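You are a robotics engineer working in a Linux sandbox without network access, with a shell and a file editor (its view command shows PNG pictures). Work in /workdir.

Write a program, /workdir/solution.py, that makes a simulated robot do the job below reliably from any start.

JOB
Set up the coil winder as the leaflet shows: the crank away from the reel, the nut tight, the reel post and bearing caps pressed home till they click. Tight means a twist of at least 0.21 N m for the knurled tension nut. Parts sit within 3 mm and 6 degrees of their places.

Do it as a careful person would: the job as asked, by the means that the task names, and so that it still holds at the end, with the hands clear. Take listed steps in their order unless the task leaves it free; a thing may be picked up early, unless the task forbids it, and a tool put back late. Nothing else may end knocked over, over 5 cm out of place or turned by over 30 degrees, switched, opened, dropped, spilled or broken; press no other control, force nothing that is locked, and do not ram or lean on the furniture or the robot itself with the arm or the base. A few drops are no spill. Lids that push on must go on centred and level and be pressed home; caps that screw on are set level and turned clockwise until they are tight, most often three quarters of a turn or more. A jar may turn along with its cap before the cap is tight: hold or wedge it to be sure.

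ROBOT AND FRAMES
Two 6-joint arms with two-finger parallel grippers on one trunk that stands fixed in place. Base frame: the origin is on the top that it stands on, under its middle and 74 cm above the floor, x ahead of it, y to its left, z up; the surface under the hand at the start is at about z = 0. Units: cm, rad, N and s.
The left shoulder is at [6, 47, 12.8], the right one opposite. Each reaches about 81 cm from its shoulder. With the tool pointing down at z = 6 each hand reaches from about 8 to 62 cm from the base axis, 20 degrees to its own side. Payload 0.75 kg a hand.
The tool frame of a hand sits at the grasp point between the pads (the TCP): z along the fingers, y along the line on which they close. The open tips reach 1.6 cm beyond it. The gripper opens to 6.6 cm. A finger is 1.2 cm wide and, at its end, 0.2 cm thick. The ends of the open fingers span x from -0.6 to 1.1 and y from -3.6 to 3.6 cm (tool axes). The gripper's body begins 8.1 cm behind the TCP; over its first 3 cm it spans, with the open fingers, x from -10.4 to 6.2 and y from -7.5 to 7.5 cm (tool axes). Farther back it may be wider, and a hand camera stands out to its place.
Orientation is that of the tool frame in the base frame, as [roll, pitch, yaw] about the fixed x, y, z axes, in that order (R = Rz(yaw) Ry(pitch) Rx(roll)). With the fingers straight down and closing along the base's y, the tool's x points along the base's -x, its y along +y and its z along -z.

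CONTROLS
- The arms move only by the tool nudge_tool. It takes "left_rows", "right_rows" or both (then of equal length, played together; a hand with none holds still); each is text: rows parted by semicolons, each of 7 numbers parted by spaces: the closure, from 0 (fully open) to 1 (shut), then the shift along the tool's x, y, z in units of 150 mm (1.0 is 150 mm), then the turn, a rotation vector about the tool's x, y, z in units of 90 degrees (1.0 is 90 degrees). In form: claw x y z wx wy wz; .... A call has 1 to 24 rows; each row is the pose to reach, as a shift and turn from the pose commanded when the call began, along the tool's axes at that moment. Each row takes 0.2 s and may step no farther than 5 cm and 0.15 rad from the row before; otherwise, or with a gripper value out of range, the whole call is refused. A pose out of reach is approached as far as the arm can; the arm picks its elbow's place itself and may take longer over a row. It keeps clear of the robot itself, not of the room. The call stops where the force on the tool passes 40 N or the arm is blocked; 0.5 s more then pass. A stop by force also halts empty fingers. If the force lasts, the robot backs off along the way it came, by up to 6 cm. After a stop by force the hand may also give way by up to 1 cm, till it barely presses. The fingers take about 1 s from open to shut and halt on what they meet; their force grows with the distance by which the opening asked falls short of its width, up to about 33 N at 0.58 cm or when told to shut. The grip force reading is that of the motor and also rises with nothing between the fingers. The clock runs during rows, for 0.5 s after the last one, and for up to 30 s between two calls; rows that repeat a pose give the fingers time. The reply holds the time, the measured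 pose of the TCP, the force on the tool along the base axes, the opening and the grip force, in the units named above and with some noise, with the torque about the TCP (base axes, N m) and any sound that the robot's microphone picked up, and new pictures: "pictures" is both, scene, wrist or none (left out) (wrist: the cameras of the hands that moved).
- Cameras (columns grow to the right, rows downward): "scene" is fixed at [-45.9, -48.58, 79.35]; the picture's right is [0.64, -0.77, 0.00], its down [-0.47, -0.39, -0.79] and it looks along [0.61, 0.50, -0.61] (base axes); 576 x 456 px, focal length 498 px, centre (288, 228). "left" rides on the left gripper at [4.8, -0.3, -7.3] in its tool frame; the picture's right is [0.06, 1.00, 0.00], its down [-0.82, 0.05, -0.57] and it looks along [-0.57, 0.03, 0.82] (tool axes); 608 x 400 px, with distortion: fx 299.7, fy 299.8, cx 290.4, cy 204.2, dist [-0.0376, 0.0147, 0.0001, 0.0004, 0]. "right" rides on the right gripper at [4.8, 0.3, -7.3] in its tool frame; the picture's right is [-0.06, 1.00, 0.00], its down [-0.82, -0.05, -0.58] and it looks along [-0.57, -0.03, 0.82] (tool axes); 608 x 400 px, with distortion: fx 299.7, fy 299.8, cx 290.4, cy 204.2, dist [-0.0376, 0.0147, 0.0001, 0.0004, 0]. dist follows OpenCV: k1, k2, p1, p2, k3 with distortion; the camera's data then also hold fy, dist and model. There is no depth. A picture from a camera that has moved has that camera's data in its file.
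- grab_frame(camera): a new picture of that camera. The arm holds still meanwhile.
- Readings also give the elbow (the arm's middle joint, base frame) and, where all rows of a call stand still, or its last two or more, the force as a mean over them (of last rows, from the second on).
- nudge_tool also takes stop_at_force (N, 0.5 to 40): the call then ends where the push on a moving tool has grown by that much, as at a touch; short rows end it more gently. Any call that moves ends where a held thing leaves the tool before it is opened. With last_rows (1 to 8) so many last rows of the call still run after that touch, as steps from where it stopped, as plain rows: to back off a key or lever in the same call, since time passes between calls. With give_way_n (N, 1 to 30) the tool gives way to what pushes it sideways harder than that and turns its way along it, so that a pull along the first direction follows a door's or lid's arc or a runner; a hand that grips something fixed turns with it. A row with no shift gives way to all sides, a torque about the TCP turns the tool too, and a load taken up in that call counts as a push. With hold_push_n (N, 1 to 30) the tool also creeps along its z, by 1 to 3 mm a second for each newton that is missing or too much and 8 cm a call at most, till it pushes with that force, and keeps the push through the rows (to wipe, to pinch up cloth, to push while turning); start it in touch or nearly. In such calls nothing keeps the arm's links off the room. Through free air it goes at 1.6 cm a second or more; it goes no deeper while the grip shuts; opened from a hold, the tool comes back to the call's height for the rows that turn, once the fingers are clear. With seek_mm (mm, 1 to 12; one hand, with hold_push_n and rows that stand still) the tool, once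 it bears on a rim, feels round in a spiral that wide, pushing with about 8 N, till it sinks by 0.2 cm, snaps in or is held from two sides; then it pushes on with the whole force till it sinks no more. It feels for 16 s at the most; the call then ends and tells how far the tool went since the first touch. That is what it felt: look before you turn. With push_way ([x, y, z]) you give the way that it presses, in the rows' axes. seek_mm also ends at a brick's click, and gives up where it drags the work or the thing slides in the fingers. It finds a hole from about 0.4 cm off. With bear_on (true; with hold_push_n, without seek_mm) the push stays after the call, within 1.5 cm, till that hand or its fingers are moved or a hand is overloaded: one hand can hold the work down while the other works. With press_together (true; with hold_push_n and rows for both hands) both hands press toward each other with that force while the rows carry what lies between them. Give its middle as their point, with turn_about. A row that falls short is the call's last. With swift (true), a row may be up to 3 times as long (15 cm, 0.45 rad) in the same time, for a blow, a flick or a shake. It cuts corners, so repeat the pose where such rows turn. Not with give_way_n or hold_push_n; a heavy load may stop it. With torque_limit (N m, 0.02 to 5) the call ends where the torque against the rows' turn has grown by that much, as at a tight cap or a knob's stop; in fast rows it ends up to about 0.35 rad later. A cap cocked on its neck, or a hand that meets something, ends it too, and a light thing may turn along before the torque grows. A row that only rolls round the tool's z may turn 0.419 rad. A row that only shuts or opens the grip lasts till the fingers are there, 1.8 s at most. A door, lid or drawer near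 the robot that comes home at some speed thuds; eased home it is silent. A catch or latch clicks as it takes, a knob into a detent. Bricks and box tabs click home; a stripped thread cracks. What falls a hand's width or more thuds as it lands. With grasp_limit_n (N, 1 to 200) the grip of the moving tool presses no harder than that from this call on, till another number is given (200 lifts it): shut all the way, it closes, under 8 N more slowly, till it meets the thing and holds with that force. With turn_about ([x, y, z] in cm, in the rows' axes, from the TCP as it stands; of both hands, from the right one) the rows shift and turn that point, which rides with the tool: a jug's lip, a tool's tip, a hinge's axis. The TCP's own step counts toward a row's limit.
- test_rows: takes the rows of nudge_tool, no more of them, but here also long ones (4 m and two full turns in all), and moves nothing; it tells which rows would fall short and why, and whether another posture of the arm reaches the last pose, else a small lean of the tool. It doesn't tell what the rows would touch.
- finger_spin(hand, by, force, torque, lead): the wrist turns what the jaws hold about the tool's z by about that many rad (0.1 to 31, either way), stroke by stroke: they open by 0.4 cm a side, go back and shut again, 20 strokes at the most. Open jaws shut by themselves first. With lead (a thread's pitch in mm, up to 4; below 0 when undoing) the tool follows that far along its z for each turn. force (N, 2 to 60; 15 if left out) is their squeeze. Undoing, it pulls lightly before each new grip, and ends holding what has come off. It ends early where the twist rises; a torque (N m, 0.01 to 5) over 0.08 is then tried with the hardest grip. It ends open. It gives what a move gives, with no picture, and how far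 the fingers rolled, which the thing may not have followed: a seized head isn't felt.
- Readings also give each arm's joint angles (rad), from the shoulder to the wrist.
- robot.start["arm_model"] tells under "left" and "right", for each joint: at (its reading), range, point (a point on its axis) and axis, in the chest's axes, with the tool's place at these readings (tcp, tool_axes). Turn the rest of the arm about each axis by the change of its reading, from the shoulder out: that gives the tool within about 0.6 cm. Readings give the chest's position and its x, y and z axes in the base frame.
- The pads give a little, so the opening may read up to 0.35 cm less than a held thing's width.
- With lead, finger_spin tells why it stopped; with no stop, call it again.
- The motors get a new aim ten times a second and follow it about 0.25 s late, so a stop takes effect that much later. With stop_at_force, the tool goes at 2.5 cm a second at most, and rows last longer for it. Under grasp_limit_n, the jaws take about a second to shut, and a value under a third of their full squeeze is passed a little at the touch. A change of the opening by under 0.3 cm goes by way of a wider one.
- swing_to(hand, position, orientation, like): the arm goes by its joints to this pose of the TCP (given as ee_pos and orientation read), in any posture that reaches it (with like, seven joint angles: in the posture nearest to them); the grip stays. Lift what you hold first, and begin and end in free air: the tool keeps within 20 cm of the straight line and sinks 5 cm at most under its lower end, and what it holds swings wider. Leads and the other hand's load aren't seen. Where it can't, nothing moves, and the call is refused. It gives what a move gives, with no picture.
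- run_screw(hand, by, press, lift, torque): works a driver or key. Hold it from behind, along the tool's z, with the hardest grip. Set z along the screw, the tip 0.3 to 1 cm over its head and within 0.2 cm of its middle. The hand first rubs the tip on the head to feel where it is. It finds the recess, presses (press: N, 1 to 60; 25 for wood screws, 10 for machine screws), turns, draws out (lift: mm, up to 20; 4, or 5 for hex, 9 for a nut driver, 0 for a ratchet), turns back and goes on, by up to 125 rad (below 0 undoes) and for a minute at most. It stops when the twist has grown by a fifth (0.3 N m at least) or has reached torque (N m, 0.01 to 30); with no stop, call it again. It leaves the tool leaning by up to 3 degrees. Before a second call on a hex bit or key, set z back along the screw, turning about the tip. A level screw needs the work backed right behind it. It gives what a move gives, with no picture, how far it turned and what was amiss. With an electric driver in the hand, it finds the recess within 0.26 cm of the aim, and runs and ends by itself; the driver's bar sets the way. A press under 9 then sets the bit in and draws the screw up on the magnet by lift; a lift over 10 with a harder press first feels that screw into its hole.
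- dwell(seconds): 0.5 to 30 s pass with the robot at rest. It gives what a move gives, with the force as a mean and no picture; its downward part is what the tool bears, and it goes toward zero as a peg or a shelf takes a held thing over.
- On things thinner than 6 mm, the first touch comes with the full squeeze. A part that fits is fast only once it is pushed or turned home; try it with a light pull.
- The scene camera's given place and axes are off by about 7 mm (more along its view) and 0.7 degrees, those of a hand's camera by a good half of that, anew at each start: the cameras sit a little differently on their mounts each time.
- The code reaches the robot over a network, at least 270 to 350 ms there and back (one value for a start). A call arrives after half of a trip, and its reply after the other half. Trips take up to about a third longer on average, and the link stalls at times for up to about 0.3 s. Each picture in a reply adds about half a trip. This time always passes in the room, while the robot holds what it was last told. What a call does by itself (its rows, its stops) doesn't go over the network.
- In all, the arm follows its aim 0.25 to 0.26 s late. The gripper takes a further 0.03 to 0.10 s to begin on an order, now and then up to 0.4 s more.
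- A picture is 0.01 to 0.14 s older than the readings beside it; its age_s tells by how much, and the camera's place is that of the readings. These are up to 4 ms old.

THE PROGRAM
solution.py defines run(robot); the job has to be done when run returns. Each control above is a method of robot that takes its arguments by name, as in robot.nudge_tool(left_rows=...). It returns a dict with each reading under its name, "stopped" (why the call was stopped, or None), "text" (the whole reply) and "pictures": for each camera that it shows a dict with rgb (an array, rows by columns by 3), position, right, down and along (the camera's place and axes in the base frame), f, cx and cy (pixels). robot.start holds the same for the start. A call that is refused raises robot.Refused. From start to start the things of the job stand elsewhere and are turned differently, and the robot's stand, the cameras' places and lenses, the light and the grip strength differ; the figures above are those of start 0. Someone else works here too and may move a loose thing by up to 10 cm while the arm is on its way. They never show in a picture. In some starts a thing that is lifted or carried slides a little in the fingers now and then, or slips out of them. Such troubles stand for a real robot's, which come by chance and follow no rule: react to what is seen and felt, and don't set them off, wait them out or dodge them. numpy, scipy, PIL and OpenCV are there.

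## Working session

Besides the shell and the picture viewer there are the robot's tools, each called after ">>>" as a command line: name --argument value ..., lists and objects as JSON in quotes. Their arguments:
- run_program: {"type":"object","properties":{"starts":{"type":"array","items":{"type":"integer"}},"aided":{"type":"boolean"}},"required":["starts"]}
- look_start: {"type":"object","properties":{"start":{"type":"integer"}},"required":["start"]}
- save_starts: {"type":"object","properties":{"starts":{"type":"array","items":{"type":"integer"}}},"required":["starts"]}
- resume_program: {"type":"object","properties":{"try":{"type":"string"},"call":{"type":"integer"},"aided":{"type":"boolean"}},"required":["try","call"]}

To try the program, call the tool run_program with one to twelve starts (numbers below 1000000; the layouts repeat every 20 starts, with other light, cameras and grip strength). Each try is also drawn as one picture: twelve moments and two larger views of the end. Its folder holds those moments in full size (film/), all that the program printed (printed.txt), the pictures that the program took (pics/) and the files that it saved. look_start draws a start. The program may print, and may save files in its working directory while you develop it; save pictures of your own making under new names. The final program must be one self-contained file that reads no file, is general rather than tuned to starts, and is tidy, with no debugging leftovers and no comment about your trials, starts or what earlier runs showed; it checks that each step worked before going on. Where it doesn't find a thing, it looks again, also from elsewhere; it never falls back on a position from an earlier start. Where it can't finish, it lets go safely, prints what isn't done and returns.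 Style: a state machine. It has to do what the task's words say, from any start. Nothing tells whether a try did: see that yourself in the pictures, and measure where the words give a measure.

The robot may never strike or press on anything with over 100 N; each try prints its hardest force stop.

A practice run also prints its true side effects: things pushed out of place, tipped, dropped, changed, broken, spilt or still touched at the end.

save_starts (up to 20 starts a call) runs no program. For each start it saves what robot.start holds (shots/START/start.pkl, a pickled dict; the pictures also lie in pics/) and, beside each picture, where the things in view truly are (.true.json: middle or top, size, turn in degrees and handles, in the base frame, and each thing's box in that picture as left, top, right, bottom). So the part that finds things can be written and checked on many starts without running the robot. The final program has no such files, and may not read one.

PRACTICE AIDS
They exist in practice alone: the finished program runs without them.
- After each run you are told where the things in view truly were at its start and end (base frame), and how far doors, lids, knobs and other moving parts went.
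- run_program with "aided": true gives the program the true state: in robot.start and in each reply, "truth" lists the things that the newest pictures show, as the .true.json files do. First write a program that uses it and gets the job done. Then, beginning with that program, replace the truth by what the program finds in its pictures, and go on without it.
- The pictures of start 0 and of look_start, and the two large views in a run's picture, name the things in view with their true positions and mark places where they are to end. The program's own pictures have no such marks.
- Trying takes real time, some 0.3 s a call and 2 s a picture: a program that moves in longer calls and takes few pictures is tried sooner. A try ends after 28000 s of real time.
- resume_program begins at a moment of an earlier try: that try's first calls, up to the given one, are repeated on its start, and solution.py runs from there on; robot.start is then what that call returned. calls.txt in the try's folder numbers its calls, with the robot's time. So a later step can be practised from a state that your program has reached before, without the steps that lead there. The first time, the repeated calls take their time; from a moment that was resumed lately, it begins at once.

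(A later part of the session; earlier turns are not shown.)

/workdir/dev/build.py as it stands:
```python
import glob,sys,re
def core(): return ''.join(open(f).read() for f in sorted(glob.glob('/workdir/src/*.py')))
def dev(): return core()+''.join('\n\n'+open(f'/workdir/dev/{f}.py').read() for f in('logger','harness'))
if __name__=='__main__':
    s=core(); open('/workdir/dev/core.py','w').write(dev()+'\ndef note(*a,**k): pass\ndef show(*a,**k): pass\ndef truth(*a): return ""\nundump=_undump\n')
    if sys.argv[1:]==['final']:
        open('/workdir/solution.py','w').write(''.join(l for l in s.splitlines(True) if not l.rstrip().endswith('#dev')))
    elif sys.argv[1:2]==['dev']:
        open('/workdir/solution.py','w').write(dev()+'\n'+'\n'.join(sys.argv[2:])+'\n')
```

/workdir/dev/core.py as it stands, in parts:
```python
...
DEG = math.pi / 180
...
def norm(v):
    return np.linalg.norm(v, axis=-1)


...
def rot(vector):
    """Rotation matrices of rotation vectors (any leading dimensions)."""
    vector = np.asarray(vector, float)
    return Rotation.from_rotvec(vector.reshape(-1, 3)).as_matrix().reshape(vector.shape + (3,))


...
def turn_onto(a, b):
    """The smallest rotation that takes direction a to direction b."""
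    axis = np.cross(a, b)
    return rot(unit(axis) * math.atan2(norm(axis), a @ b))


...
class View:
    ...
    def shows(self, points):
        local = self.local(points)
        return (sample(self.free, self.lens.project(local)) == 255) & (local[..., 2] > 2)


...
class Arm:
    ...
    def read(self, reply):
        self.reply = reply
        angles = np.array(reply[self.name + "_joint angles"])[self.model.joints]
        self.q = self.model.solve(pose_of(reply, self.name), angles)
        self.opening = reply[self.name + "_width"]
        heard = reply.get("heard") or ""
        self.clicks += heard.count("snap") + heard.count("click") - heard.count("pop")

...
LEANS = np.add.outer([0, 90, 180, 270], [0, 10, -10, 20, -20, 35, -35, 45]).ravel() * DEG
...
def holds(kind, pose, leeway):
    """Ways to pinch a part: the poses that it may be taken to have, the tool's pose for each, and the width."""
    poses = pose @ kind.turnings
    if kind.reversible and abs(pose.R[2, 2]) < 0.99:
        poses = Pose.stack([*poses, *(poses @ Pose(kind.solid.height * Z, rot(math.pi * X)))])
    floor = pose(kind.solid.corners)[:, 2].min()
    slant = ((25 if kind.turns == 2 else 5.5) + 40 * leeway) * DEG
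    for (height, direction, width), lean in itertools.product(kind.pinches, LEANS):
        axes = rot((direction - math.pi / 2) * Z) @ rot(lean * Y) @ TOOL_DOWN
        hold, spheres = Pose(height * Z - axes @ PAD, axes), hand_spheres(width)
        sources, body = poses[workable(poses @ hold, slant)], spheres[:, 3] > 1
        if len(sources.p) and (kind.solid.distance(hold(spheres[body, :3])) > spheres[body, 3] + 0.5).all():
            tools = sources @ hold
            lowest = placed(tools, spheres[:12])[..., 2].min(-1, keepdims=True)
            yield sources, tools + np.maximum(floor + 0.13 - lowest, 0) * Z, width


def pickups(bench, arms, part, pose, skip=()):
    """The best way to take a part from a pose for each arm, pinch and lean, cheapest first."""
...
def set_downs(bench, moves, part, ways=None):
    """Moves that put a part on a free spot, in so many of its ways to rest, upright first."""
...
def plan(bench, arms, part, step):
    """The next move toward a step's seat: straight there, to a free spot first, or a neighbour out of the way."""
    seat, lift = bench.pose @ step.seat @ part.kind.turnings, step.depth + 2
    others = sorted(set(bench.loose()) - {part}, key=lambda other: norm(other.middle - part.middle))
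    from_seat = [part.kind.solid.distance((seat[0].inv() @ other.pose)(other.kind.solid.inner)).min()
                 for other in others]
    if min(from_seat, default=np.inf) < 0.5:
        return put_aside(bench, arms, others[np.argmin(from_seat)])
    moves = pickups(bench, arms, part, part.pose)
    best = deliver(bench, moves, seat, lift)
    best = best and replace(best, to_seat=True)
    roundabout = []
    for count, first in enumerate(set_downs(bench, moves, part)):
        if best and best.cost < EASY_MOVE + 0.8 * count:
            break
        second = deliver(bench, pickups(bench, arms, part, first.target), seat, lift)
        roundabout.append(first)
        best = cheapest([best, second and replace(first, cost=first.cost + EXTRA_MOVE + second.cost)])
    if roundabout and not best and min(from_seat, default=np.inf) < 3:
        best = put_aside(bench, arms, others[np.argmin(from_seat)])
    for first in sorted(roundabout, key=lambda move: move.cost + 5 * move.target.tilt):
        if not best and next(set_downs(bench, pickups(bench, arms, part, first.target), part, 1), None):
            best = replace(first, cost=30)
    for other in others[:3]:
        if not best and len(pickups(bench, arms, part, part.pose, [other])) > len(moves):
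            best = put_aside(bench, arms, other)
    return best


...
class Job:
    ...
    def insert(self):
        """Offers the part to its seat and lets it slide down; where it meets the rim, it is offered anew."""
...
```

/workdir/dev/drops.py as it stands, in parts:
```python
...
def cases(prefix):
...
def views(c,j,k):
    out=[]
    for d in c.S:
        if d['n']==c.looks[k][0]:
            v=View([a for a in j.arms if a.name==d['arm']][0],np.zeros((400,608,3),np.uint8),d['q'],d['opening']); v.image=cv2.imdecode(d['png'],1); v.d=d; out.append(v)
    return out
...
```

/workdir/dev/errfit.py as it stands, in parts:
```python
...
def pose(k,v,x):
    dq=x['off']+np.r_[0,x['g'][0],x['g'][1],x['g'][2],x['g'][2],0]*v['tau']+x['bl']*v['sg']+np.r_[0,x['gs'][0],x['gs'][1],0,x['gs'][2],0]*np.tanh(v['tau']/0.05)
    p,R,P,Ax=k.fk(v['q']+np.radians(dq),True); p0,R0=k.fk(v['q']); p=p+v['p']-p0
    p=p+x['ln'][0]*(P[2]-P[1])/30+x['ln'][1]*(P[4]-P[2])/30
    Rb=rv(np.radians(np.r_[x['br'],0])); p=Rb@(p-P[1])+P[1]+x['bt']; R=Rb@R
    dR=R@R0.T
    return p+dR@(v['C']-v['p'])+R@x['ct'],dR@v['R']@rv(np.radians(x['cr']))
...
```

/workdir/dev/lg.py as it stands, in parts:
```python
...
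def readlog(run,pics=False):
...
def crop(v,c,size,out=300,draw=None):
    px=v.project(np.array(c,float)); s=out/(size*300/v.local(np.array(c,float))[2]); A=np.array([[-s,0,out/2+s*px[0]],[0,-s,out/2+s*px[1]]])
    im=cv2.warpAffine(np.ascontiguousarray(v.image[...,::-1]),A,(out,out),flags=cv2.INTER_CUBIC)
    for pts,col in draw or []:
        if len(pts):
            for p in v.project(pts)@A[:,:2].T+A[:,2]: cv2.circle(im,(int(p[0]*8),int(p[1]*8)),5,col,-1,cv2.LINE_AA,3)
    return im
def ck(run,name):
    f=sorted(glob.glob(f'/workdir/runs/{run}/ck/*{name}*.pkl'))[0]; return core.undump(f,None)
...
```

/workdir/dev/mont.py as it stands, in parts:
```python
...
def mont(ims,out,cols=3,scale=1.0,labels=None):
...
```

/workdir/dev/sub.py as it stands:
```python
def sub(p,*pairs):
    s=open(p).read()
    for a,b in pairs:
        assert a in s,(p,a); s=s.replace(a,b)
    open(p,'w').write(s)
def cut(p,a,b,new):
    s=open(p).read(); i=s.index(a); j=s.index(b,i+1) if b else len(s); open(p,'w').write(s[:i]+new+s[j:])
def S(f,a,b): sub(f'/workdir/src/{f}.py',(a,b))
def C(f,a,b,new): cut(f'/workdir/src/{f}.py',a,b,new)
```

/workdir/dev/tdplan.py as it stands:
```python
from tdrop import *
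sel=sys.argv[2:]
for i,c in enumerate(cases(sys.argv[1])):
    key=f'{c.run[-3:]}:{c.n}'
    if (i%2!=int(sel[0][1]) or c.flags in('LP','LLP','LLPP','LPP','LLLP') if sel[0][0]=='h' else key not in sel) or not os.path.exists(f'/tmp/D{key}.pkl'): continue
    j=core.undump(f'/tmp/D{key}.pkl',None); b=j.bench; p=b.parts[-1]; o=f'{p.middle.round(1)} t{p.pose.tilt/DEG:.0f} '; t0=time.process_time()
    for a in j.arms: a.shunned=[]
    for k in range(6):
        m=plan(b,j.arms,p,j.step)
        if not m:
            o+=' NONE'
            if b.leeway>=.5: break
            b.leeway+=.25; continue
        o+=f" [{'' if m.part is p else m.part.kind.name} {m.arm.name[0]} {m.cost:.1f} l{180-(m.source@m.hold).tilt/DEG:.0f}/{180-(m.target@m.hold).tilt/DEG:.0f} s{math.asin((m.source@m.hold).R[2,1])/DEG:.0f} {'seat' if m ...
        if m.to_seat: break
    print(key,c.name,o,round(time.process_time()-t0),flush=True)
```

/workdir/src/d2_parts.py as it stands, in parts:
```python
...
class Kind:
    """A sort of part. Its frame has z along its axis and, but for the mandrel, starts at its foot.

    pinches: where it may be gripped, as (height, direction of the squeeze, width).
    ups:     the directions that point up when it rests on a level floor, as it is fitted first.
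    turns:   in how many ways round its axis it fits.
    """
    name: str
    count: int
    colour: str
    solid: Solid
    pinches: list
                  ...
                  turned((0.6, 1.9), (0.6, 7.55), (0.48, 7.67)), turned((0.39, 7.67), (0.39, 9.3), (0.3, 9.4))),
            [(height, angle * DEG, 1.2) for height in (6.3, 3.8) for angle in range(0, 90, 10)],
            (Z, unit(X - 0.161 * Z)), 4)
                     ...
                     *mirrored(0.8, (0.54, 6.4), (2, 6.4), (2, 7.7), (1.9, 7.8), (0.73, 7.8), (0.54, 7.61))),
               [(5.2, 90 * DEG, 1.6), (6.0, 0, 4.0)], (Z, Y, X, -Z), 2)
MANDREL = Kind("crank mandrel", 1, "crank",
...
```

>>> run_program --starts '[130,131,133,136,137,138,139,140]' --aided true

```text
start 130: the program ran to its end; ended at 5766 s after 1287 calls; force stops 0; side effects: none; picture: runs/035_start130/film.png
truly, at the start (base frame, cm): winder upright middle [22.0, 20.8, 2.0], turned -179.0 degrees; winder upright middle [13.4, 17.4, 3.9], turned 48.0 degrees; crank mandrel middle [33.1, -29.1, 3.0], turned -90.0 degrees; cork brake disc middle [12.6, -1.7, 0.4], turned -103.0 degrees; copper wire reel middle [25.2, 34.4, 2.0], turned 84.0 degrees; blue collar middle [9.1, 33.1, 0.6], turned 97.0 degrees; guide pin middle [3.8, 29.7, 2.3], turned -32.0 degrees; guide roller middle [24.3, -51.9, 1.0], turned -47.0 degrees; guide pin middle [6.9, -2.4, 2.3], turned -151.0 degrees; guide roller middle [36.9, -15.4, 1.0], turned 43.0 degrees; bearing cap middle [12.4, -13.3, 0.9], turned 59.0 degrees; bearing cap middle [41.5, -36.2, 0.9], turned 123.0 degrees; reel post middle [22.4, 43.7, 4.7], turned -25.0 degrees; knurled tension nut middle [38.4, 44.6, 0.7], turned 176.0 degrees;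 adjustable spanner middle [54.5, -44.0, 0.8], turned -98.0 degrees; copper elbow middle [52.5, -60.0, 1.3], turned -50.0 degrees
truly, at the end (base frame, cm): winder upright middle [23.6, -1.0, 4.7], turned 90.0 degrees; crank mandrel middle [33.1, -29.1, 3.0], turned -90.0 degrees; copper wire reel middle [28.8, 8.6, 5.6], turned -30.0 degrees; blue collar middle [28.8, 8.6, 8.2], turned -42.0 degrees; guide pin middle [31.4, -5.4, 3.1], turned -168.0 degrees; guide roller middle [31.4, -5.4, 3.4], turned 136.0 degrees; guide pin middle [31.4, 1.6, 3.1], turned 41.0 degrees; guide roller middle [31.3, 1.6, 3.4], turned -163.0 degrees; bearing cap middle [12.4, -13.3, 0.9], turned 59.0 degrees; bearing cap middle [41.5, -36.2, 0.9], turned 123.0 degrees; reel post middle [28.8, 8.6, 5.6], turned 180.0 degrees; knurled tension nut middle [28.8, 8.6, 9.5], turned -144.0 degrees; g clamp middle [52.5, 40.0, 1.3], turned 82.0 degrees; adjustable spanner middle [54.5, -44.0, 0.8], turned -98.0 degrees; yellow bead pack middle [54.5, 56.5, 1.8], turned 5.0 degrees; copper elbow middle [52.5, -60.0, 1.3], turned -50.0 degrees
Setback in state carry: dropped guide pin
Setback in state carry: dropped guide pin
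Setback in state carry: dropped guide roller
Setback in state carry: dropped guide roller
Setback in state carry: dropped reel post
Setback in state carry: dropped cork brake disc
Setback in state carry: dropped copper wire reel
Setback in state carry: dropped blue collar
Setback in state carry: dropped knurled tension nut
Setback in state pick: a pose is out of the left arm's reach
Setback in state carry: the left arm stopped: stopped in row 1 (left hand): the held thing left the tool; the commanded pose is now the measured one
No way was found to take the knurled tension nut; looking again.
Setback in state carry: dropped winder upright
Setback in state carry: dropped winder upright
Setback in state carry: the winder upright cannot be made out in the grip
Setback in state carry: the right arm stopped: stopped in row 15 (right hand): the held thing left the tool; the commanded pose is now the measured one
No way was found to take the winder upright; looking again.
No way was found to take the winder upright; looking again.
No way was found to take the winder upright; looking again.
No way was found to take the winder upright; looking again.
No way was found to take the winder upright; looking again.
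No way was found to take the winder upright; looking again.

start 131: the program ran to its end; ended at 3526 s after 1310 calls; force stops 0; side effects: none; picture: runs/035_start131/film.png
truly, at the start (base frame, cm): winder upright middle [41.1, 5.3, 3.9], turned 120.0 degrees; winder upright middle [11.6, -11.2, 3.9], turned 57.0 degrees; crank mandrel middle [33.1, -29.1, 3.0], turned -90.0 degrees; cork brake disc middle [39.6, -1.3, 0.4], turned -68.0 degrees; copper wire reel middle [37.8, 13.4, 2.0], turned 98.0 degrees; blue collar middle [23.0, 39.9, 0.6], turned 106.0 degrees; guide pin middle [30.5, 31.4, 2.3], turned 80.0 degrees; guide roller middle [37.1, -10.5, 1.0], turned -3.0 degrees; guide pin middle [36.1, 46.5, 2.3], turned -39.0 degrees; guide roller middle [38.7, -16.7, 1.0], turned -165.0 degrees; bearing cap middle [9.6, -30.6, 0.9], turned 0.0 degrees; bearing cap middle [22.8, -48.9, 0.9], turned -71.0 degrees; reel post middle [38.0, 38.0, 4.7], turned 72.0 degrees; knurled tension nut middle [17.0, 27.6, 0.7], turned 150.0 degrees; leaflet middle [56.0, -4.2, 13.3], turned -89.0 degrees; g clamp middle [52.5, 40.0, 1.3], turned 82.0 degrees
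truly, at the end (base frame, cm): winder upright middle [23.6, -12.4, 4.7], turned -90.0 degrees; winder upright middle [23.6, -1.0, 4.7], turned 90.0 degrees; crank mandrel middle [23.6, -8.3, 7.7], turned -90.0 degrees; copper wire reel middle [28.8, 8.6, 5.6], turned 2.0 degrees; blue collar middle [28.8, 8.6, 8.2], turned -98.0 degrees; guide pin middle [31.4, -5.4, 3.1], turned 132.0 degrees; guide roller middle [31.4, 1.5, 3.4], turned -174.0 degrees; guide pin middle [31.4, 1.6, 3.1], turned 131.0 degrees; guide roller middle [31.4, -5.4, 3.4], turned -30.0 degrees; bearing cap middle [23.6, -1.0, 8.7], turned 90.0 degrees; bearing cap middle [40.1, -12.0, 0.9], turned -42.0 degrees; knurled tension nut middle [28.8, 8.6, 9.5], turned 156.0 degrees; leaflet middle [56.2, -4.1, 13.3], turned -88.0 degrees; g clamp middle [52.5, 40.0, 1.3], turned 82.0 degrees; yellow bead pack middle [54.5, 56.5, 1.8], turned 5.0 degrees; red hook pack middle [62.2, 39.0, 1.8], turned -88.0 degrees
Setback in state carry: dropped guide pin
Setback in state carry: dropped guide pin
Setback in state carry: dropped guide roller
Setback in state carry: dropped guide roller
Setback in state carry: dropped reel post
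No way was found to take the reel post; looking again.
Setback in state insert: the reel post did not go into its seat
Setback in state carry: dropped cork brake disc
Setback in state carry: dropped copper wire reel
Setback in state carry: dropped blue collar
Setback in state carry: dropped knurled tension nut
Setback in state carry: dropped winder upright
Setback in state carry: dropped winder upright
Setback in state carry: dropped crank mandrel
Setback in state carry: dropped bearing cap
Setback in state carry: dropped bearing cap
No way was found to take the bearing cap; looking again.
No way was found to take the bearing cap; looking again.
No way was found to take the bearing cap; looking again.
No way was found to take the bearing cap; looking again.
No way was found to take the bearing cap; looking again.
No way was found to take the bearing cap; looking again.
No way was found to take the bearing cap; looking again.
GAVE UP bearing cap ['bearing cap']

start 133: the program ran to its end; ended at 3376 s after 1619 calls; force stops 0; side effects: none; picture: runs/035_start133/film.png
truly, at the start (base frame, cm): winder upright middle [40.4, 8.7, 3.9], turned -96.0 degrees; winder upright middle [40.9, 14.7, 2.0], turned 10.0 degrees; crank mandrel middle [33.1, -24.1, 3.0], turned -90.0 degrees; cork brake disc middle [17.6, 30.1, 0.4], turned 74.0 degrees; copper wire reel middle [23.8, 39.7, 2.0], turned 102.0 degrees; blue collar middle [40.3, 44.6, 0.6], turned 86.0 degrees; guide pin middle [43.6, 30.3, 0.6], turned -86.0 degrees; guide roller middle [34.5, -38.8, 1.0], turned 165.0 degrees; guide pin middle [22.1, 18.6, 2.3], turned 50.0 degrees; guide roller middle [15.6, -12.9, 1.0], turned 158.0 degrees; bearing cap middle [21.9, -17.9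, 0.9], turned 84.0 degrees; bearing cap middle [16.3, -28.8, 0.9], turned 158.0 degrees; reel post middle [16.3, 21.7, 4.7], turned 4.0 degrees; knurled tension nut middle [30.3, 49.0, 0.7], turned -92.0 degrees; copper elbow middle [52.5, -55.0, 1.3], turned -50.0 degrees; adjustable spanner middle [54.5, -39.0, 0.8], turned -98.0 degrees
truly, at the end (base frame, cm): winder upright middle [23.6, -7.4, 4.7], turned -90.0 degrees; winder upright middle [23.6, 4.0, 4.7], turned 90.0 degrees; crank mandrel middle [23.6, -3.3, 7.7], turned -90.0 degrees; copper wire reel middle [28.8, 13.6, 5.6], turned 174.0 degrees; blue collar middle [28.8, 13.6, 8.2], turned -16.0 degrees; guide pin middle [31.4, 6.6, 3.1], turned 99.0 degrees; guide roller middle [31.4, -0.3, 3.4], turned -42.0 degrees; guide pin middle [31.4, -0.4, 3.1], turned -54.0 degrees; guide roller middle [31.4, 6.5, 3.4], turned -148.0 degrees; bearing cap middle [23.6, 4.0, 8.7], turned 90.0 degrees; bearing cap middle [23.6, -7.4, 8.7], turned 90.0 degrees; knurled tension nut middle [28.8, 13.6, 9.5], turned 81.0 degrees; g clamp middle [52.5, 45.0, 1.3], turned 82.0 degrees; adjustable spanner middle [54.5, -39.0, 0.8], turned -98.0 degrees; copper elbow middle [52.5, -55.0, 1.3], turned -50.0 degrees; yellow bead pack middle [54.5, 61.5, 1.8], turned 5.0 degrees
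Setback in state carry: dropped guide pin
Setback in state carry: dropped guide pin
Setback in state carry: dropped guide roller
Setback in state carry: dropped guide roller
No way was found to take the guide roller; looking again.
Setback in state carry: dropped reel post
Setback in state carry: dropped cork brake disc
Setback in state carry: dropped copper wire reel
Setback in state carry: dropped blue collar
Setback in state carry: dropped knurled tension nut
Setback in state carry: dropped winder upright
Setback in state carry: dropped winder upright
Setback in state carry: dropped crank mandrel
Setback in state carry: dropped bearing cap
Setback in state carry: dropped bearing cap
The coil winder is set up.

start 136: the program ran to its end; ended at 2416 s after 1121 calls; force stops 0; side effects: none; picture: runs/035_start136/film.png
truly, at the start (base frame, cm): winder upright middle [13.3, 19.9, 3.9], turned 60.0 degrees; winder upright middle [42.6, 37.7, 3.9], turned -136.0 degrees; crank mandrel middle [33.1, -29.1, 3.0], turned -90.0 degrees; cork brake disc middle [21.9, 16.9, 0.4], turned 2.0 degrees; copper wire reel middle [17.6, 30.5, 2.0], turned -71.0 degrees; blue collar middle [27.6, 43.4, 0.6], turned -13.0 degrees; guide pin middle [20.4, 47.6, 2.3], turned 96.0 degrees; guide roller middle [21.8, -40.2, 1.0], turned 128.0 degrees; guide pin middle [36.6, -12.3, 2.3], turned -82.0 degrees; guide roller middle [43.8, -36.0, 1.0], turned 23.0 degrees; bearing cap middle [7.2, -26.0, 0.9], turned -35.0 degrees; bearing cap middle [39.3, -6.2, 0.9], turned -81.0 degrees; reel post middle [20.0, 38.2, 4.7], turned -179.0 degrees; knurled tension nut middle [38.5, -0.4, 0.7], turned 8.0 degrees; adjustable spanner middle [54.5, -44.0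, 0.8], turned -98.0 degrees; copper elbow middle [52.5, -60.0, 1.3], turned -50.0 degrees
truly, at the end (base frame, cm): winder upright middle [23.6, -1.0, 4.7], turned 90.0 degrees; winder upright middle [23.6, -12.4, 4.7], turned 90.0 degrees; crank mandrel middle [23.6, -8.3, 7.7], turned -90.0 degrees; copper wire reel middle [28.8, 8.6, 5.6], turned -65.0 degrees; blue collar middle [28.8, 8.6, 8.2], turned 169.0 degrees; guide pin middle [31.4, -5.4, 3.1], turned 120.0 degrees; guide roller middle [31.5, -5.4, 3.4], turned -157.0 degrees; guide roller middle [31.4, 1.6, 3.4], turned -136.0 degrees; bearing cap middle [23.6, -12.4, 8.7], turned 90.0 degrees; bearing cap middle [23.6, -1.0, 8.7], turned -90.0 degrees; knurled tension nut middle [28.8, 8.6, 9.5], turned -72.0 degrees; g clamp middle [52.5, 40.0, 1.3], turned 82.0 degrees; adjustable spanner middle [54.5, -44.0, 0.8], turned -98.0 degrees; yellow bead pack middle [54.5, 56.5, 1.8], turned 5.0 degrees; copper elbow middle [52.5, -60.0, 1.3], turned -50.0 degrees; red hook pack middle [62.2, 39.0, 1.8], turned -88.0 degrees
Setback in state carry: dropped guide pin
Setback in state carry: dropped guide pin
Setback in state carry: dropped guide roller
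Setback in state carry: dropped guide roller
Setback in state carry: dropped reel post
Setback in state carry: dropped cork brake disc
Setback in state carry: dropped copper wire reel
Setback in state carry: dropped blue collar
Setback in state carry: dropped knurled tension nut
Setback in state carry: dropped winder upright
Setback in state carry: dropped winder upright
Setback in state carry: dropped crank mandrel
Setback in state carry: dropped bearing cap
Setback in state carry: dropped bearing cap
The coil winder is set up.

start 137: the program ran to its end; ended at 3003 s after 1189 calls; force stops 0; side effects: none; picture: runs/035_start137/film.png
truly, at the start (base frame, cm): winder upright middle [38.4, -0.9, 3.9], turned -89.0 degrees; winder upright middle [13.4, 17.7, 3.9], turned 157.0 degrees; crank mandrel middle [33.1, -29.1, 3.0], turned -90.0 degrees; cork brake disc middle [8.7, -2.9, 0.4], turned -15.0 degrees; copper wire reel middle [23.5, 31.2, 2.0], turned 84.0 degrees; blue collar middle [33.2, 40.7, 0.6], turned -141.0 degrees; guide roller middle [36.5, -14.3, 1.0], turned 155.0 degrees; guide pin middle [45.0, 24.2, 2.3], turned -129.0 degrees; guide roller middle [10.6, -22.6, 1.0], turned 19.0 degrees; bearing cap middle [24.1, -35.8, 0.9], turned 127.0 degrees; bearing cap middle [33.0, -46.3, 0.9], turned -9.0 degrees; reel post middle [41.6, -3.5, 1.1], turned 67.0 degrees; knurled tension nut middle [39.5, 9.8, 0.7], turned 66.0 degrees; leaflet middle [56.8, -5.2, 13.3], turned -84.0 degrees; grey felt pack middle [62.0, 27.0, 1.8], turned -93.0 degrees; g clamp middle [52.5, 40.0, 1.3], turned 82.0 degrees
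truly, at the end (base frame, cm): winder upright middle [23.6, -12.4, 4.7], turned -90.0 degrees; winder upright middle [23.6, -1.0, 4.7], turned 90.0 degrees; crank mandrel middle [23.7, -8.3, 7.7], turned -90.0 degrees; cork brake disc middle [28.8, 8.6, 3.2], turned -175.0 degrees; copper wire reel middle [28.8, 8.6, 5.6], turned 17.0 degrees; blue collar middle [28.8, 8.6, 8.2], turned 70.0 degrees; guide roller middle [31.5, 1.7, 3.4], turned 124.0 degrees; guide pin middle [31.4, 1.6, 3.1], turned 170.0 degrees; guide roller middle [31.4, -5.4, 3.4], turned 56.0 degrees; bearing cap middle [23.6, -1.0, 8.7], turned 90.0 degrees; bearing cap middle [36.6, 0.7, 2.0], turned 10.0 degrees; reel post middle [28.8, 8.6, 5.6], turned -180.0 degrees; knurled tension nut middle [28.8, 8.6, 9.5], turned -54.0 degrees; leaflet middle [56.8, -5.2, 13.3], turned -84.0 degrees; adjustable spanner middle [54.5, -44.0, 0.8], turned -98.0 degrees; copper elbow middle [52.5, -60.0, 1.3], turned -50.0 degrees
Setback in state carry: dropped guide pin
Setback in state carry: dropped guide pin
Setback in state carry: dropped guide roller
Setback in state carry: dropped guide roller
Setback in state carry: dropped winder upright
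Setback in state carry: dropped cork brake disc
Setback in state carry: dropped copper wire reel
Setback in state carry: dropped blue collar
Setback in state carry: dropped knurled tension nut
Setback in state carry: dropped winder upright
Setback in state carry: dropped winder upright
Setback in state carry: dropped crank mandrel
Setback in state carry: dropped bearing cap
Setback in state carry: dropped bearing cap
No way was found to take the bearing cap; looking again.
No way was found to take the bearing cap; looking again.
No way was found to take the bearing cap; looking again.
No way was found to take the bearing cap; looking again.
No way was found to take the bearing cap; looking again.
GAVE UP bearing cap ['bearing cap']

start 138: the program ran to its end; ended at 2478 s after 1097 calls; force stops 0; side effects: none; picture: runs/035_start138/film.png
truly, at the start (base frame, cm): winder upright middle [17.4, 16.5, 3.9], turned 126.0 degrees; winder upright middle [13.1, -1.4, 3.9], turned 161.0 degrees; crank mandrel middle [33.1, -29.1, 3.0], turned -90.0 degrees; cork brake disc middle [4.3, 14.6, 0.4], turned -166.0 degrees; copper wire reel middle [38.2, 12.0, 2.0], turned -31.0 degrees; blue collar middle [7.4, 22.9, 0.6], turned -51.0 degrees; guide pin middle [29.2, 35.1, 2.3], turned -71.0 degrees; guide roller middle [26.3, -32.2, 1.0], turned 112.0 degrees; guide pin middle [43.2, 30.3, 2.3], turned -1.0 degrees; guide roller middle [42.3, -45.5, 1.0], turned -78.0 degrees; bearing cap middle [12.7, -10.0, 0.9], turned 13.0 degrees; bearing cap middle [23.8, -44.1, 0.9], turned 158.0 degrees; reel post middle [39.9, 40.3, 4.7], turned 118.0 degrees; knurled tension nut middle [44.1, 23.4, 0.7], turned 88.0 degrees; leaflet middle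 [57.6, -3.9, 13.3], turned -84.0 degrees; g clamp middle [52.5, 40.0, 1.3], turned 82.0 degrees
truly, at the end (base frame, cm): winder upright middle [23.6, -12.4, 4.7], turned 90.0 degrees; winder upright middle [23.6, -1.0, 4.7], turned -90.0 degrees; crank mandrel middle [23.6, -8.2, 7.7], turned -90.0 degrees; copper wire reel middle [28.8, 8.6, 5.6], turned -178.0 degrees; blue collar middle [28.8, 8.6, 8.2], turned 106.0 degrees; guide roller middle [31.4, 1.6, 3.4], turned 88.0 degrees; guide pin middle [31.4, 1.6, 3.1], turned 34.0 degrees; guide roller middle [31.5, -5.5, 3.4], turned -176.0 degrees; bearing cap middle [23.6, -12.4, 8.7], turned -90.0 degrees; bearing cap middle [23.6, -1.0, 8.7], turned -90.0 degrees; knurled tension nut middle [28.8, 8.6, 9.5], turned -77.0 degrees; g clamp middle [52.5, 40.0, 1.3], turned 82.0 degrees; adjustable spanner middle [54.5, -44.0, 0.8], turned -98.0 degrees; yellow bead pack middle [54.5, 56.5, 1.8], turned 5.0 degrees; copper elbow middle [52.5, -60.0, 1.3], turned -50.0 degrees; red hook pack middle [62.2, 39.0, 1.8], turned -88.0 degrees
Setback in state carry: dropped guide pin
Setback in state carry: dropped winder upright
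Setback in state carry: dropped guide roller
Setback in state carry: dropped guide roller
Setback in state carry: dropped reel post
Setback in state carry: dropped cork brake disc
Setback in state carry: dropped copper wire reel
Setback in state carry: dropped blue collar
Setback in state carry: dropped knurled tension nut
Setback in state carry: the left arm stopped: stopped in row 6 (left hand): the held thing left the tool; the commanded pose is now the measured one
Setback in state carry: dropped winder upright
No way was found to take the winder upright; looking again.
Setback in state carry: dropped crank mandrel
Setback in state carry: dropped bearing cap
Setback in state carry: dropped bearing cap
The coil winder is set up.

start 139: the program ran to its end; ended at 974 s after 243 calls; force stops 0; side effects: none; picture: runs/035_start139/film.png
truly, at the start (base frame, cm): winder upright middle [5.4, 16.0, 3.9], turned -67.0 degrees; winder upright middle [34.3, -5.0, 3.9], turned -104.0 degrees; crank mandrel middle [28.1, -29.1, 3.0], turned -90.0 degrees; cork brake disc middle [7.7, -7.3, 0.4], turned 21.0 degrees; copper wire reel middle [24.1, 39.1, 2.0], turned -14.0 degrees; blue collar middle [13.5, 34.8, 0.6], turned 54.0 degrees; guide pin middle [11.0, 16.7, 2.3], turned 110.0 degrees; guide roller middle [10.0, -13.9, 1.0], turned 51.0 degrees; guide pin middle [46.2, 25.7, 2.3], turned -143.0 degrees; guide roller middle [2.4, -20.2, 1.0], turned 22.0 degrees; bearing cap middle [8.5, 5.1, 0.9], turned 56.0 degrees; bearing cap middle [33.2, -11.9, 0.9], turned -57.0 degrees; reel post middle [33.7, 8.8, 4.7], turned 160.0 degrees; knurled tension nut middle [2.1, 25.7, 0.7], turned 106.0 degrees; leaflet middle [48.6, -0.3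, 13.3], turned -89.0 degrees; g clamp middle [47.5, 40.0, 1.3], turned 82.0 degrees
truly, at the end (base frame, cm): winder upright middle [5.4, 16.0, 3.9], turned -67.0 degrees; winder upright middle [34.3, -5.0, 3.9], turned -104.0 degrees; crank mandrel middle [28.1, -29.1, 3.0], turned -90.0 degrees; cork brake disc middle [7.7, -7.3, 0.4], turned 21.0 degrees; copper wire reel middle [24.1, 39.1, 2.0], turned -14.0 degrees; blue collar middle [13.5, 34.8, 0.6], turned 54.0 degrees; guide pin middle [26.4, 1.6, 3.1], turned -20.0 degrees; guide roller middle [10.0, -13.9, 1.0], turned 51.0 degrees; guide pin middle [25.7, 13.7, 0.6], turned 87.0 degrees; guide roller middle [2.4, -20.2, 1.0], turned 22.0 degrees; bearing cap middle [8.5, 5.1, 0.9], turned 56.0 degrees; bearing cap middle [33.2, -11.9, 0.9], turned -57.0 degrees; reel post middle [33.7, 8.8, 4.7], turned 160.0 degrees; knurled tension nut middle [2.1, 25.7, 0.7], turned 106.0 degrees; g clamp middle [47.5, 40.0, 1.3], turned 82.0 degrees; adjustable spanner middle [49.5, -44.0, 0.8], turned -98.0 degrees
Setback in state carry: dropped guide pin
Setback in state carry: dropped guide pin
No way was found to take the guide pin; looking again.
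No way was found to take the guide pin; looking again.
Setback in state pick: the fingers did not get round the guide pin
Setback in state pick: the fingers did not get round the guide pin
Setback in state pick: the fingers did not get round the guide pin
Setback in state pick: the fingers did not get round the guide pin
Setback in state pick: the fingers did not get round the guide pin
Setback in state pick: the fingers did not get round the guide pin
Setback in state pick: the fingers did not get round the guide pin
Setback in state pick: the fingers did not get round the guide pin
Not done: guide pin, guide roller, guide roller, reel post, cork brake disc, copper wire reel, blue collar, knurled tension nut, winder upright, winder upright, crank mandrel, bearing cap, bearing cap

start 140: the program ran to its end; ended at 3072 s after 1142 calls; force stops 0; side effects: none; picture: runs/035_start140/film.png
truly, at the start (base frame, cm): winder upright middle [19.3, 17.5, 3.9], turned 133.0 degrees; winder upright middle [36.3, 4.3, 3.9], turned -170.0 degrees; crank mandrel middle [28.1, -34.1, 3.0], turned -90.0 degrees; cork brake disc middle [3.3, 19.4, 0.4], turned 97.0 degrees; copper wire reel middle [19.9, 30.7, 2.0], turned -72.0 degrees; blue collar middle [2.5, 33.7, 0.6], turned -6.0 degrees; guide pin middle [30.0, 6.4, 2.3], turned 25.0 degrees; guide roller middle [33.0, -1.5, 1.0], turned 31.0 degrees; guide pin middle [37.8, -9.1, 2.3], turned 30.0 degrees; guide roller middle [37.0, -32.0, 1.0], turned -85.0 degrees; bearing cap middle [20.6, -28.3, 0.9], turned 30.0 degrees; bearing cap middle [10.3, -5.4, 0.9], turned -73.0 degrees; reel post middle [28.9, 37.3, 4.7], turned 7.0 degrees; knurled tension nut middle [27.8, 31.0, 0.7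], turned 154.0 degrees; leaflet middle [52.5, -7.4, 13.3], turned -96.0 degrees; g clamp middle [47.5, 35.0, 1.3], turned 82.0 degrees
truly, at the end (base frame, cm): winder upright middle [18.6, -17.4, 4.7], turned 90.0 degrees; winder upright middle [18.6, -6.0, 4.7], turned 91.0 degrees; crank mandrel middle [18.6, -13.3, 7.7], turned -90.0 degrees; cork brake disc middle [23.8, 3.6, 3.2], turned 92.0 degrees; copper wire reel middle [23.8, 3.6, 5.6], turned 12.0 degrees; blue collar middle [23.8, 3.6, 8.2], turned 44.0 degrees; guide pin middle [26.4, -3.4, 3.1], turned -142.0 degrees; guide roller middle [26.5, -10.4, 3.4], turned -156.0 degrees; guide pin middle [26.4, -10.4, 3.1], turned 100.0 degrees; guide roller middle [26.3, -3.4, 3.4], turned 173.0 degrees; bearing cap middle [27.3, -23.2, 0.9], turned 97.0 degrees; bearing cap middle [18.6, -6.0, 8.7], turned -89.0 degrees; knurled tension nut middle [23.8, 3.6, 9.5], turned -46.0 degrees; g clamp middle [47.5, 35.0, 1.3], turned 82.0 degrees; yellow bead pack middle [49.5, 51.5, 1.8], turned 5.0 degrees; adjustable spanner middle [49.5, -49.0, 0.8], turned -98.0 degrees
Setback in state carry: dropped guide pin
Setback in state carry: dropped guide roller
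No way was found to take the guide pin; looking again.
Setback in state carry: dropped guide roller
Setback in state carry: dropped winder upright
Setback in state carry: dropped reel post
Setback in state carry: dropped cork brake disc
Setback in state carry: dropped copper wire reel
Setback in state carry: dropped blue collar
Setback in state carry: dropped knurled tension nut
Setback in state carry: dropped winder upright
Setback in state carry: dropped winder upright
No way was found to take the winder upright; looking again.
Setback in state carry: dropped crank mandrel
Setback in state carry: dropped bearing cap
Setback in state carry: dropped bearing cap
No way was found to take the bearing cap; looking again.
No way was found to take the bearing cap; looking again.
No way was found to take the bearing cap; looking again.
No way was found to take the bearing cap; looking again.
No way was found to take the bearing cap; looking again.
No way was found to take the bearing cap; looking again.
No way was found to take the bearing cap; looking again.
No way was found to take the bearing cap; looking again.
No way was found to take the bearing cap; looking again.
Not done: bearing cap
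```

```bash
cd /workdir && cat > dev/t.py <<'EOF'
from drops import *
ims=[]
for run,P in (('035_start130',None),('035_start131',[40.1,-12,.9]),('035_start137',[36.6,.7,2]),('035_start139',[25.7,13.7,.6]),('035_start140',[27.3,-23.2,.9])):
    c=list(cases(run))[-1]; j=ck(c.run,c.ck)
    T=[t for _,k,r in readlog(run)[c.n:] for t in r.get('truth',[]) if t['name']==c.name and all(norm(p.middle-t['centre'])>1.5 for p in j.bench.parts)][-1]; print(run,c.n,T); P=np.array(T['centre'])
    V=[v for i in range(len(c.looks))[-8:] for v in views(c,j,i) if v.shows(P)]; V.sort(key=lambda v:norm(v.pose.p-P))
    W=[]
    for v in V:
        if all(norm(v.pose.p-w.pose.p)>5 for w in W): W.append(v)
    ims+=[cv2.LUT(crop(v,P,12,300),(255*(np.arange(256)/255)**.7).astype(np.uint8)) for v in (W*3)[:3]]
mont(ims,'v/a.png',6,.85)
EOF
./py dev/t.py
```

```text
035_start130 926 {'name': 'winder upright', 'centre': [6.1, -34.4, 0.8], 'size': [1.6, 4.0, 7.8], 'yaw': 111.0, 'tilt': 90, 'foot_top_z': [0.0, 1.6]}
035_start131 1144 {'name': 'bearing cap', 'centre': [40.1, -12.0, 0.9], 'size': [1.8, 4.8, 1.8], 'yaw': -42.0, 'tilt': 180, 'foot_top_z': [0.0, 1.8]}
035_start137 1039 {'name': 'bearing cap', 'centre': [36.6, 0.7, 2.0], 'size': [1.8, 4.8, 1.8], 'yaw': 10.0, 'tilt': 90, 'foot_top_z': [0.0, 4.1]}
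035_start139 109 {'name': 'guide pin', 'centre': [25.7, 13.7, 0.6], 'size': [1.2, 1.2, 4.6], 'yaw': 87.0, 'tilt': 90, 'foot_top_z': [-0.2, 1.4]}
035_start140 1011 {'name': 'bearing cap', 'centre': [27.3, -23.2, 0.9], 'size': [1.8, 4.8, 1.8], 'yaw': 97.0, 'tilt': 180, 'foot_top_z': [0.0, 1.8]}
```

View /workdir/v/a.png

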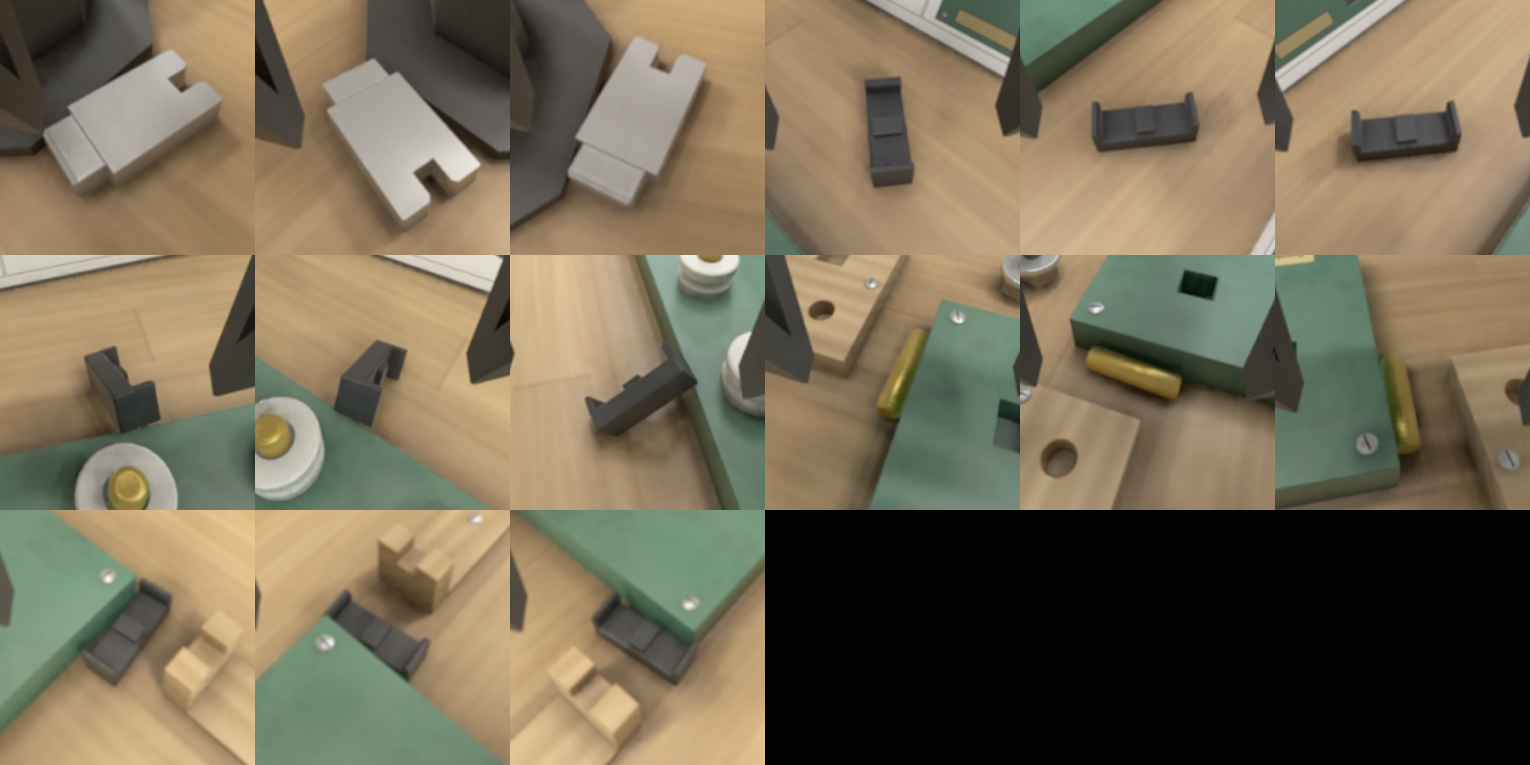

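```bash
cd /workdir && cat > /tmp/e6.py <<'EOF'
import sys,re; sys.path.insert(0,'dev')
from sub import *
p='/workdir/src/d2_parts.py'; s=open(p).read()
s,n=re.subn(r'\((\d\.\d+), 0, (\d\.\d)\)\]',r'(\1, X, \2)]',s); print(n); open(p,'w').write(s)
S('d2_parts','(5.2, 90 * DEG, 1.6)','(5.2, Y, 1.6)')
S('d2_parts','[(1.35, 90 * DEG, 1.8), (1.0, X, 4.8)]','[(1.35, Y, 1.8), (1.0, X, 4.8), (1.15, Z, 1.3)]')
S('d2_parts','[(3.5, X, 1.2)]','[(3.5, X, 1.2), (2.3, Z, 4.6)]')
S('d2_parts','(height, angle * DEG, 1.2)','(height, rot(angle * DEG * Z) @ X, 1.2)')
S('d2_parts','as (height, direction of the squeeze, width).','as (height, direction of the squeeze, width); along z only if hemmed in.')
S('h_plan','''    for (height, direction, width), lean in itertools.product(kind.pinches, LEANS):
        axes = rot((direction - math.pi / 2) * Z) @''','''    pinches = [pinch for pinch in kind.pinches if leeway or pinch[1] is not Z]
    for (height, direction, width), lean in itertools.product(pinches, LEANS):
        axes = turn_onto(Y, direction) @''')
S('h_plan','''        if not best and next(set_downs(bench, pickups(bench, arms, part, first.target), part, 1), None):
''','''        better_ways = 2 if first.target.tilt > 135 * DEG else 1
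        if not best and next(set_downs(bench, pickups(bench, arms, part, first.target), part, better_ways), None):
''')
EOF
python3 /tmp/e6.py; python3 dev/build.py; grep -n "X, [0-9]\.[0-9])" src/d2_parts.py | cut -c1-140
cat > dev/t.py <<'EOF'
from lg import *
last=None
for n,(_,k,r) in enumerate(readlog('035_start131')):
    for t in r.get('truth',[]):
        if t['name']=='leaflet':
            if t['centre']!=last: print(n,t['centre'],'prev seen',globals().get('m')); last=t['centre']
            m=n
EOF
./py dev/t.py; ./py dev/tdrop.py 035 131:1144 137:1039 139:109 140:1011; ./py dev/tdplan.py 035 131:1144 137:1039 > /tmp/o0 & ./py dev/tdplan.py 035 139:109 140:1011; wait; cat /tmp/o0
```

```text
9
39:           Solid(turned((0.43, 0), (0.6, 0.17), (0.6, 4.43), (0.43, 4.6))), [(3.5, X, 1.2), (2.3, Z, 4.6)])
42:              [(0.85, X, 3.2)])
46:            [(height, rot(angle * DEG * Z) @ X, 1.2) for height in (6.3, 3.8) for angle in range(0, 90, 10)],
48:DISC = Kind("cork brake disc", 1, "cork", Solid(turned((2.2, 0), (2.2, 0.8)), bore=0.65), [(0.75, X, 4.4)])
51:            [(3.3, X, 5.6)])
52:COLLAR = Kind("blue collar", 1, "blue", Solid(turned((1.6, 0), (1.6, 1.2)), bore=0.65), [(0.8, X, 3.2)])
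55:           [(0.9, X, 3.0)], (Z, X, -Z))
59:               [(5.2, Y, 1.6), (6.0, X, 4.0)], (Z, Y, X, -Z), 2)
64:               [(1.0, X, 2.0)], (unit(X + 0.104 * Z),))
68:           [(1.35, Y, 1.8), (1.0, X, 4.8), (1.15, Z, 1.3)], (Z, Y, -Z, X), 2)
0 [56.0, -4.2, 13.3] prev seen None
1031 [56.2, -4.1, 13.3] prev seen 1030
131:1144 bearing cap LLLLLLLL OK  0: 0.76 e0.02 a0 d7 0s
137:1039 bearing cap LLLLLLLL OK  0: 0.71 e0.15 a3 d3 5s
139:109 guide pin LLLLPSLL OK  0: 0.73 e0.14 a0 d3 0s
140:1011 bearing cap LLLLLLLL OK  0: 0.80 e0.06 a0 d4 1s
139:109 guide pin [26.5 13.3  0.6] t90  NONE [ l 10.2 l20/0 s-0 90] [ r 4.0 l35/55 s0 seat] 66
140:1011 bearing cap [ 27.6 -23.    0.9] t180  NONE NONE NONE 272
131:1144 bearing cap [ 39.8 -11.9   0.9] t180  NONE NONE NONE 264
137:1039 bearing cap [36.6  1.2  2.1] t87  NONE [ l 8.4 l3/35 s3 90] [ r 3.8 l35/55 s-0 seat] 12
```

```bash
cd /workdir && grep -H "SETBACK" runs/035*/notes.txt | grep -v dropped | grep -v start139 | cut -c6-120; ./py dev/drops.py 035 | awk '{for(i=3;i<=NF;i++) if ($i ~ /^L[LPSG]*$/ && length($i)>5) print}' | cut -c1-130; cat sk; ./sk 035 | grep -i "mandrel\|nut"
```

```text
035_start130/notes.txt:556 1244s SETBACK pick a pose is out of the left arm's reach
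035_start130/notes.txt:570 1291s SETBACK carry the left arm stopped: stopped in row 1 (left hand): the held thing l
035_start130/notes.txt:974 2134s SETBACK carry the winder upright cannot be made out in the grip
035_start130/notes.txt:1005 2214s SETBACK carry the right arm stopped: stopped in row 15 (right hand): the held thi
035_start131/notes.txt:386 1038s SETBACK insert the reel post did not go into its seat
035_start138/notes.txt:793 1734s SETBACK carry the left arm stopped: stopped in row 6 (left hand): the held thing l
035_start130 547 knurled tension nut LPSPSLLPP [16.3  0.9  0.7] 180 2.1
035_start130 926 winder upright LLPSLPSLLLLLLLLL [ 29.6 -13.8   4.4] 90 15.7
035_start131 291 reel post LLLPPSLP [33.1 18.4  2.4] 90 5.4
035_start131 1144 bearing cap LLLLLLLLLLLLLLLLLLLLG [ 40.1 -12.    0.9] 180 7.4
035_start137 1039 bearing cap LLLLLLLLLLLLLLLLLLLLLLLLG [36.6  0.7  2. ] 90 2.4
035_start138 320 reel post LLPLPP [10.4 -5.5  1.1] 99 9.9
035_start139 109 guide pin LLLLPSLLPSLLPSLLPSLLPSLLPSLLPSLLPS [25.7 13.7  0.6] 90 3.7
035_start140 1011 bearing cap LLLLLLLLLLLLLLLLLLLPLLLL [ 27.3 -23.2   0.9] 180 4.0
#!/bin/sh
# sk RUNPREFIX : insertions that needed more than one sink
for d in /workdir/runs/$1*; do printf "%s " ${d##*start}; grep -h "== plan\|sunk\|settled" $d/notes.txt | awk '{ if ($3=="==") { if (n>1) printf "%s; ", s; s=$1" "$6":"; n=0 } else if ($3=="sunk") {s=s" "$4; n++} else s=s" |" } END { if (n>1) printf "%s", s }'; echo; done
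```

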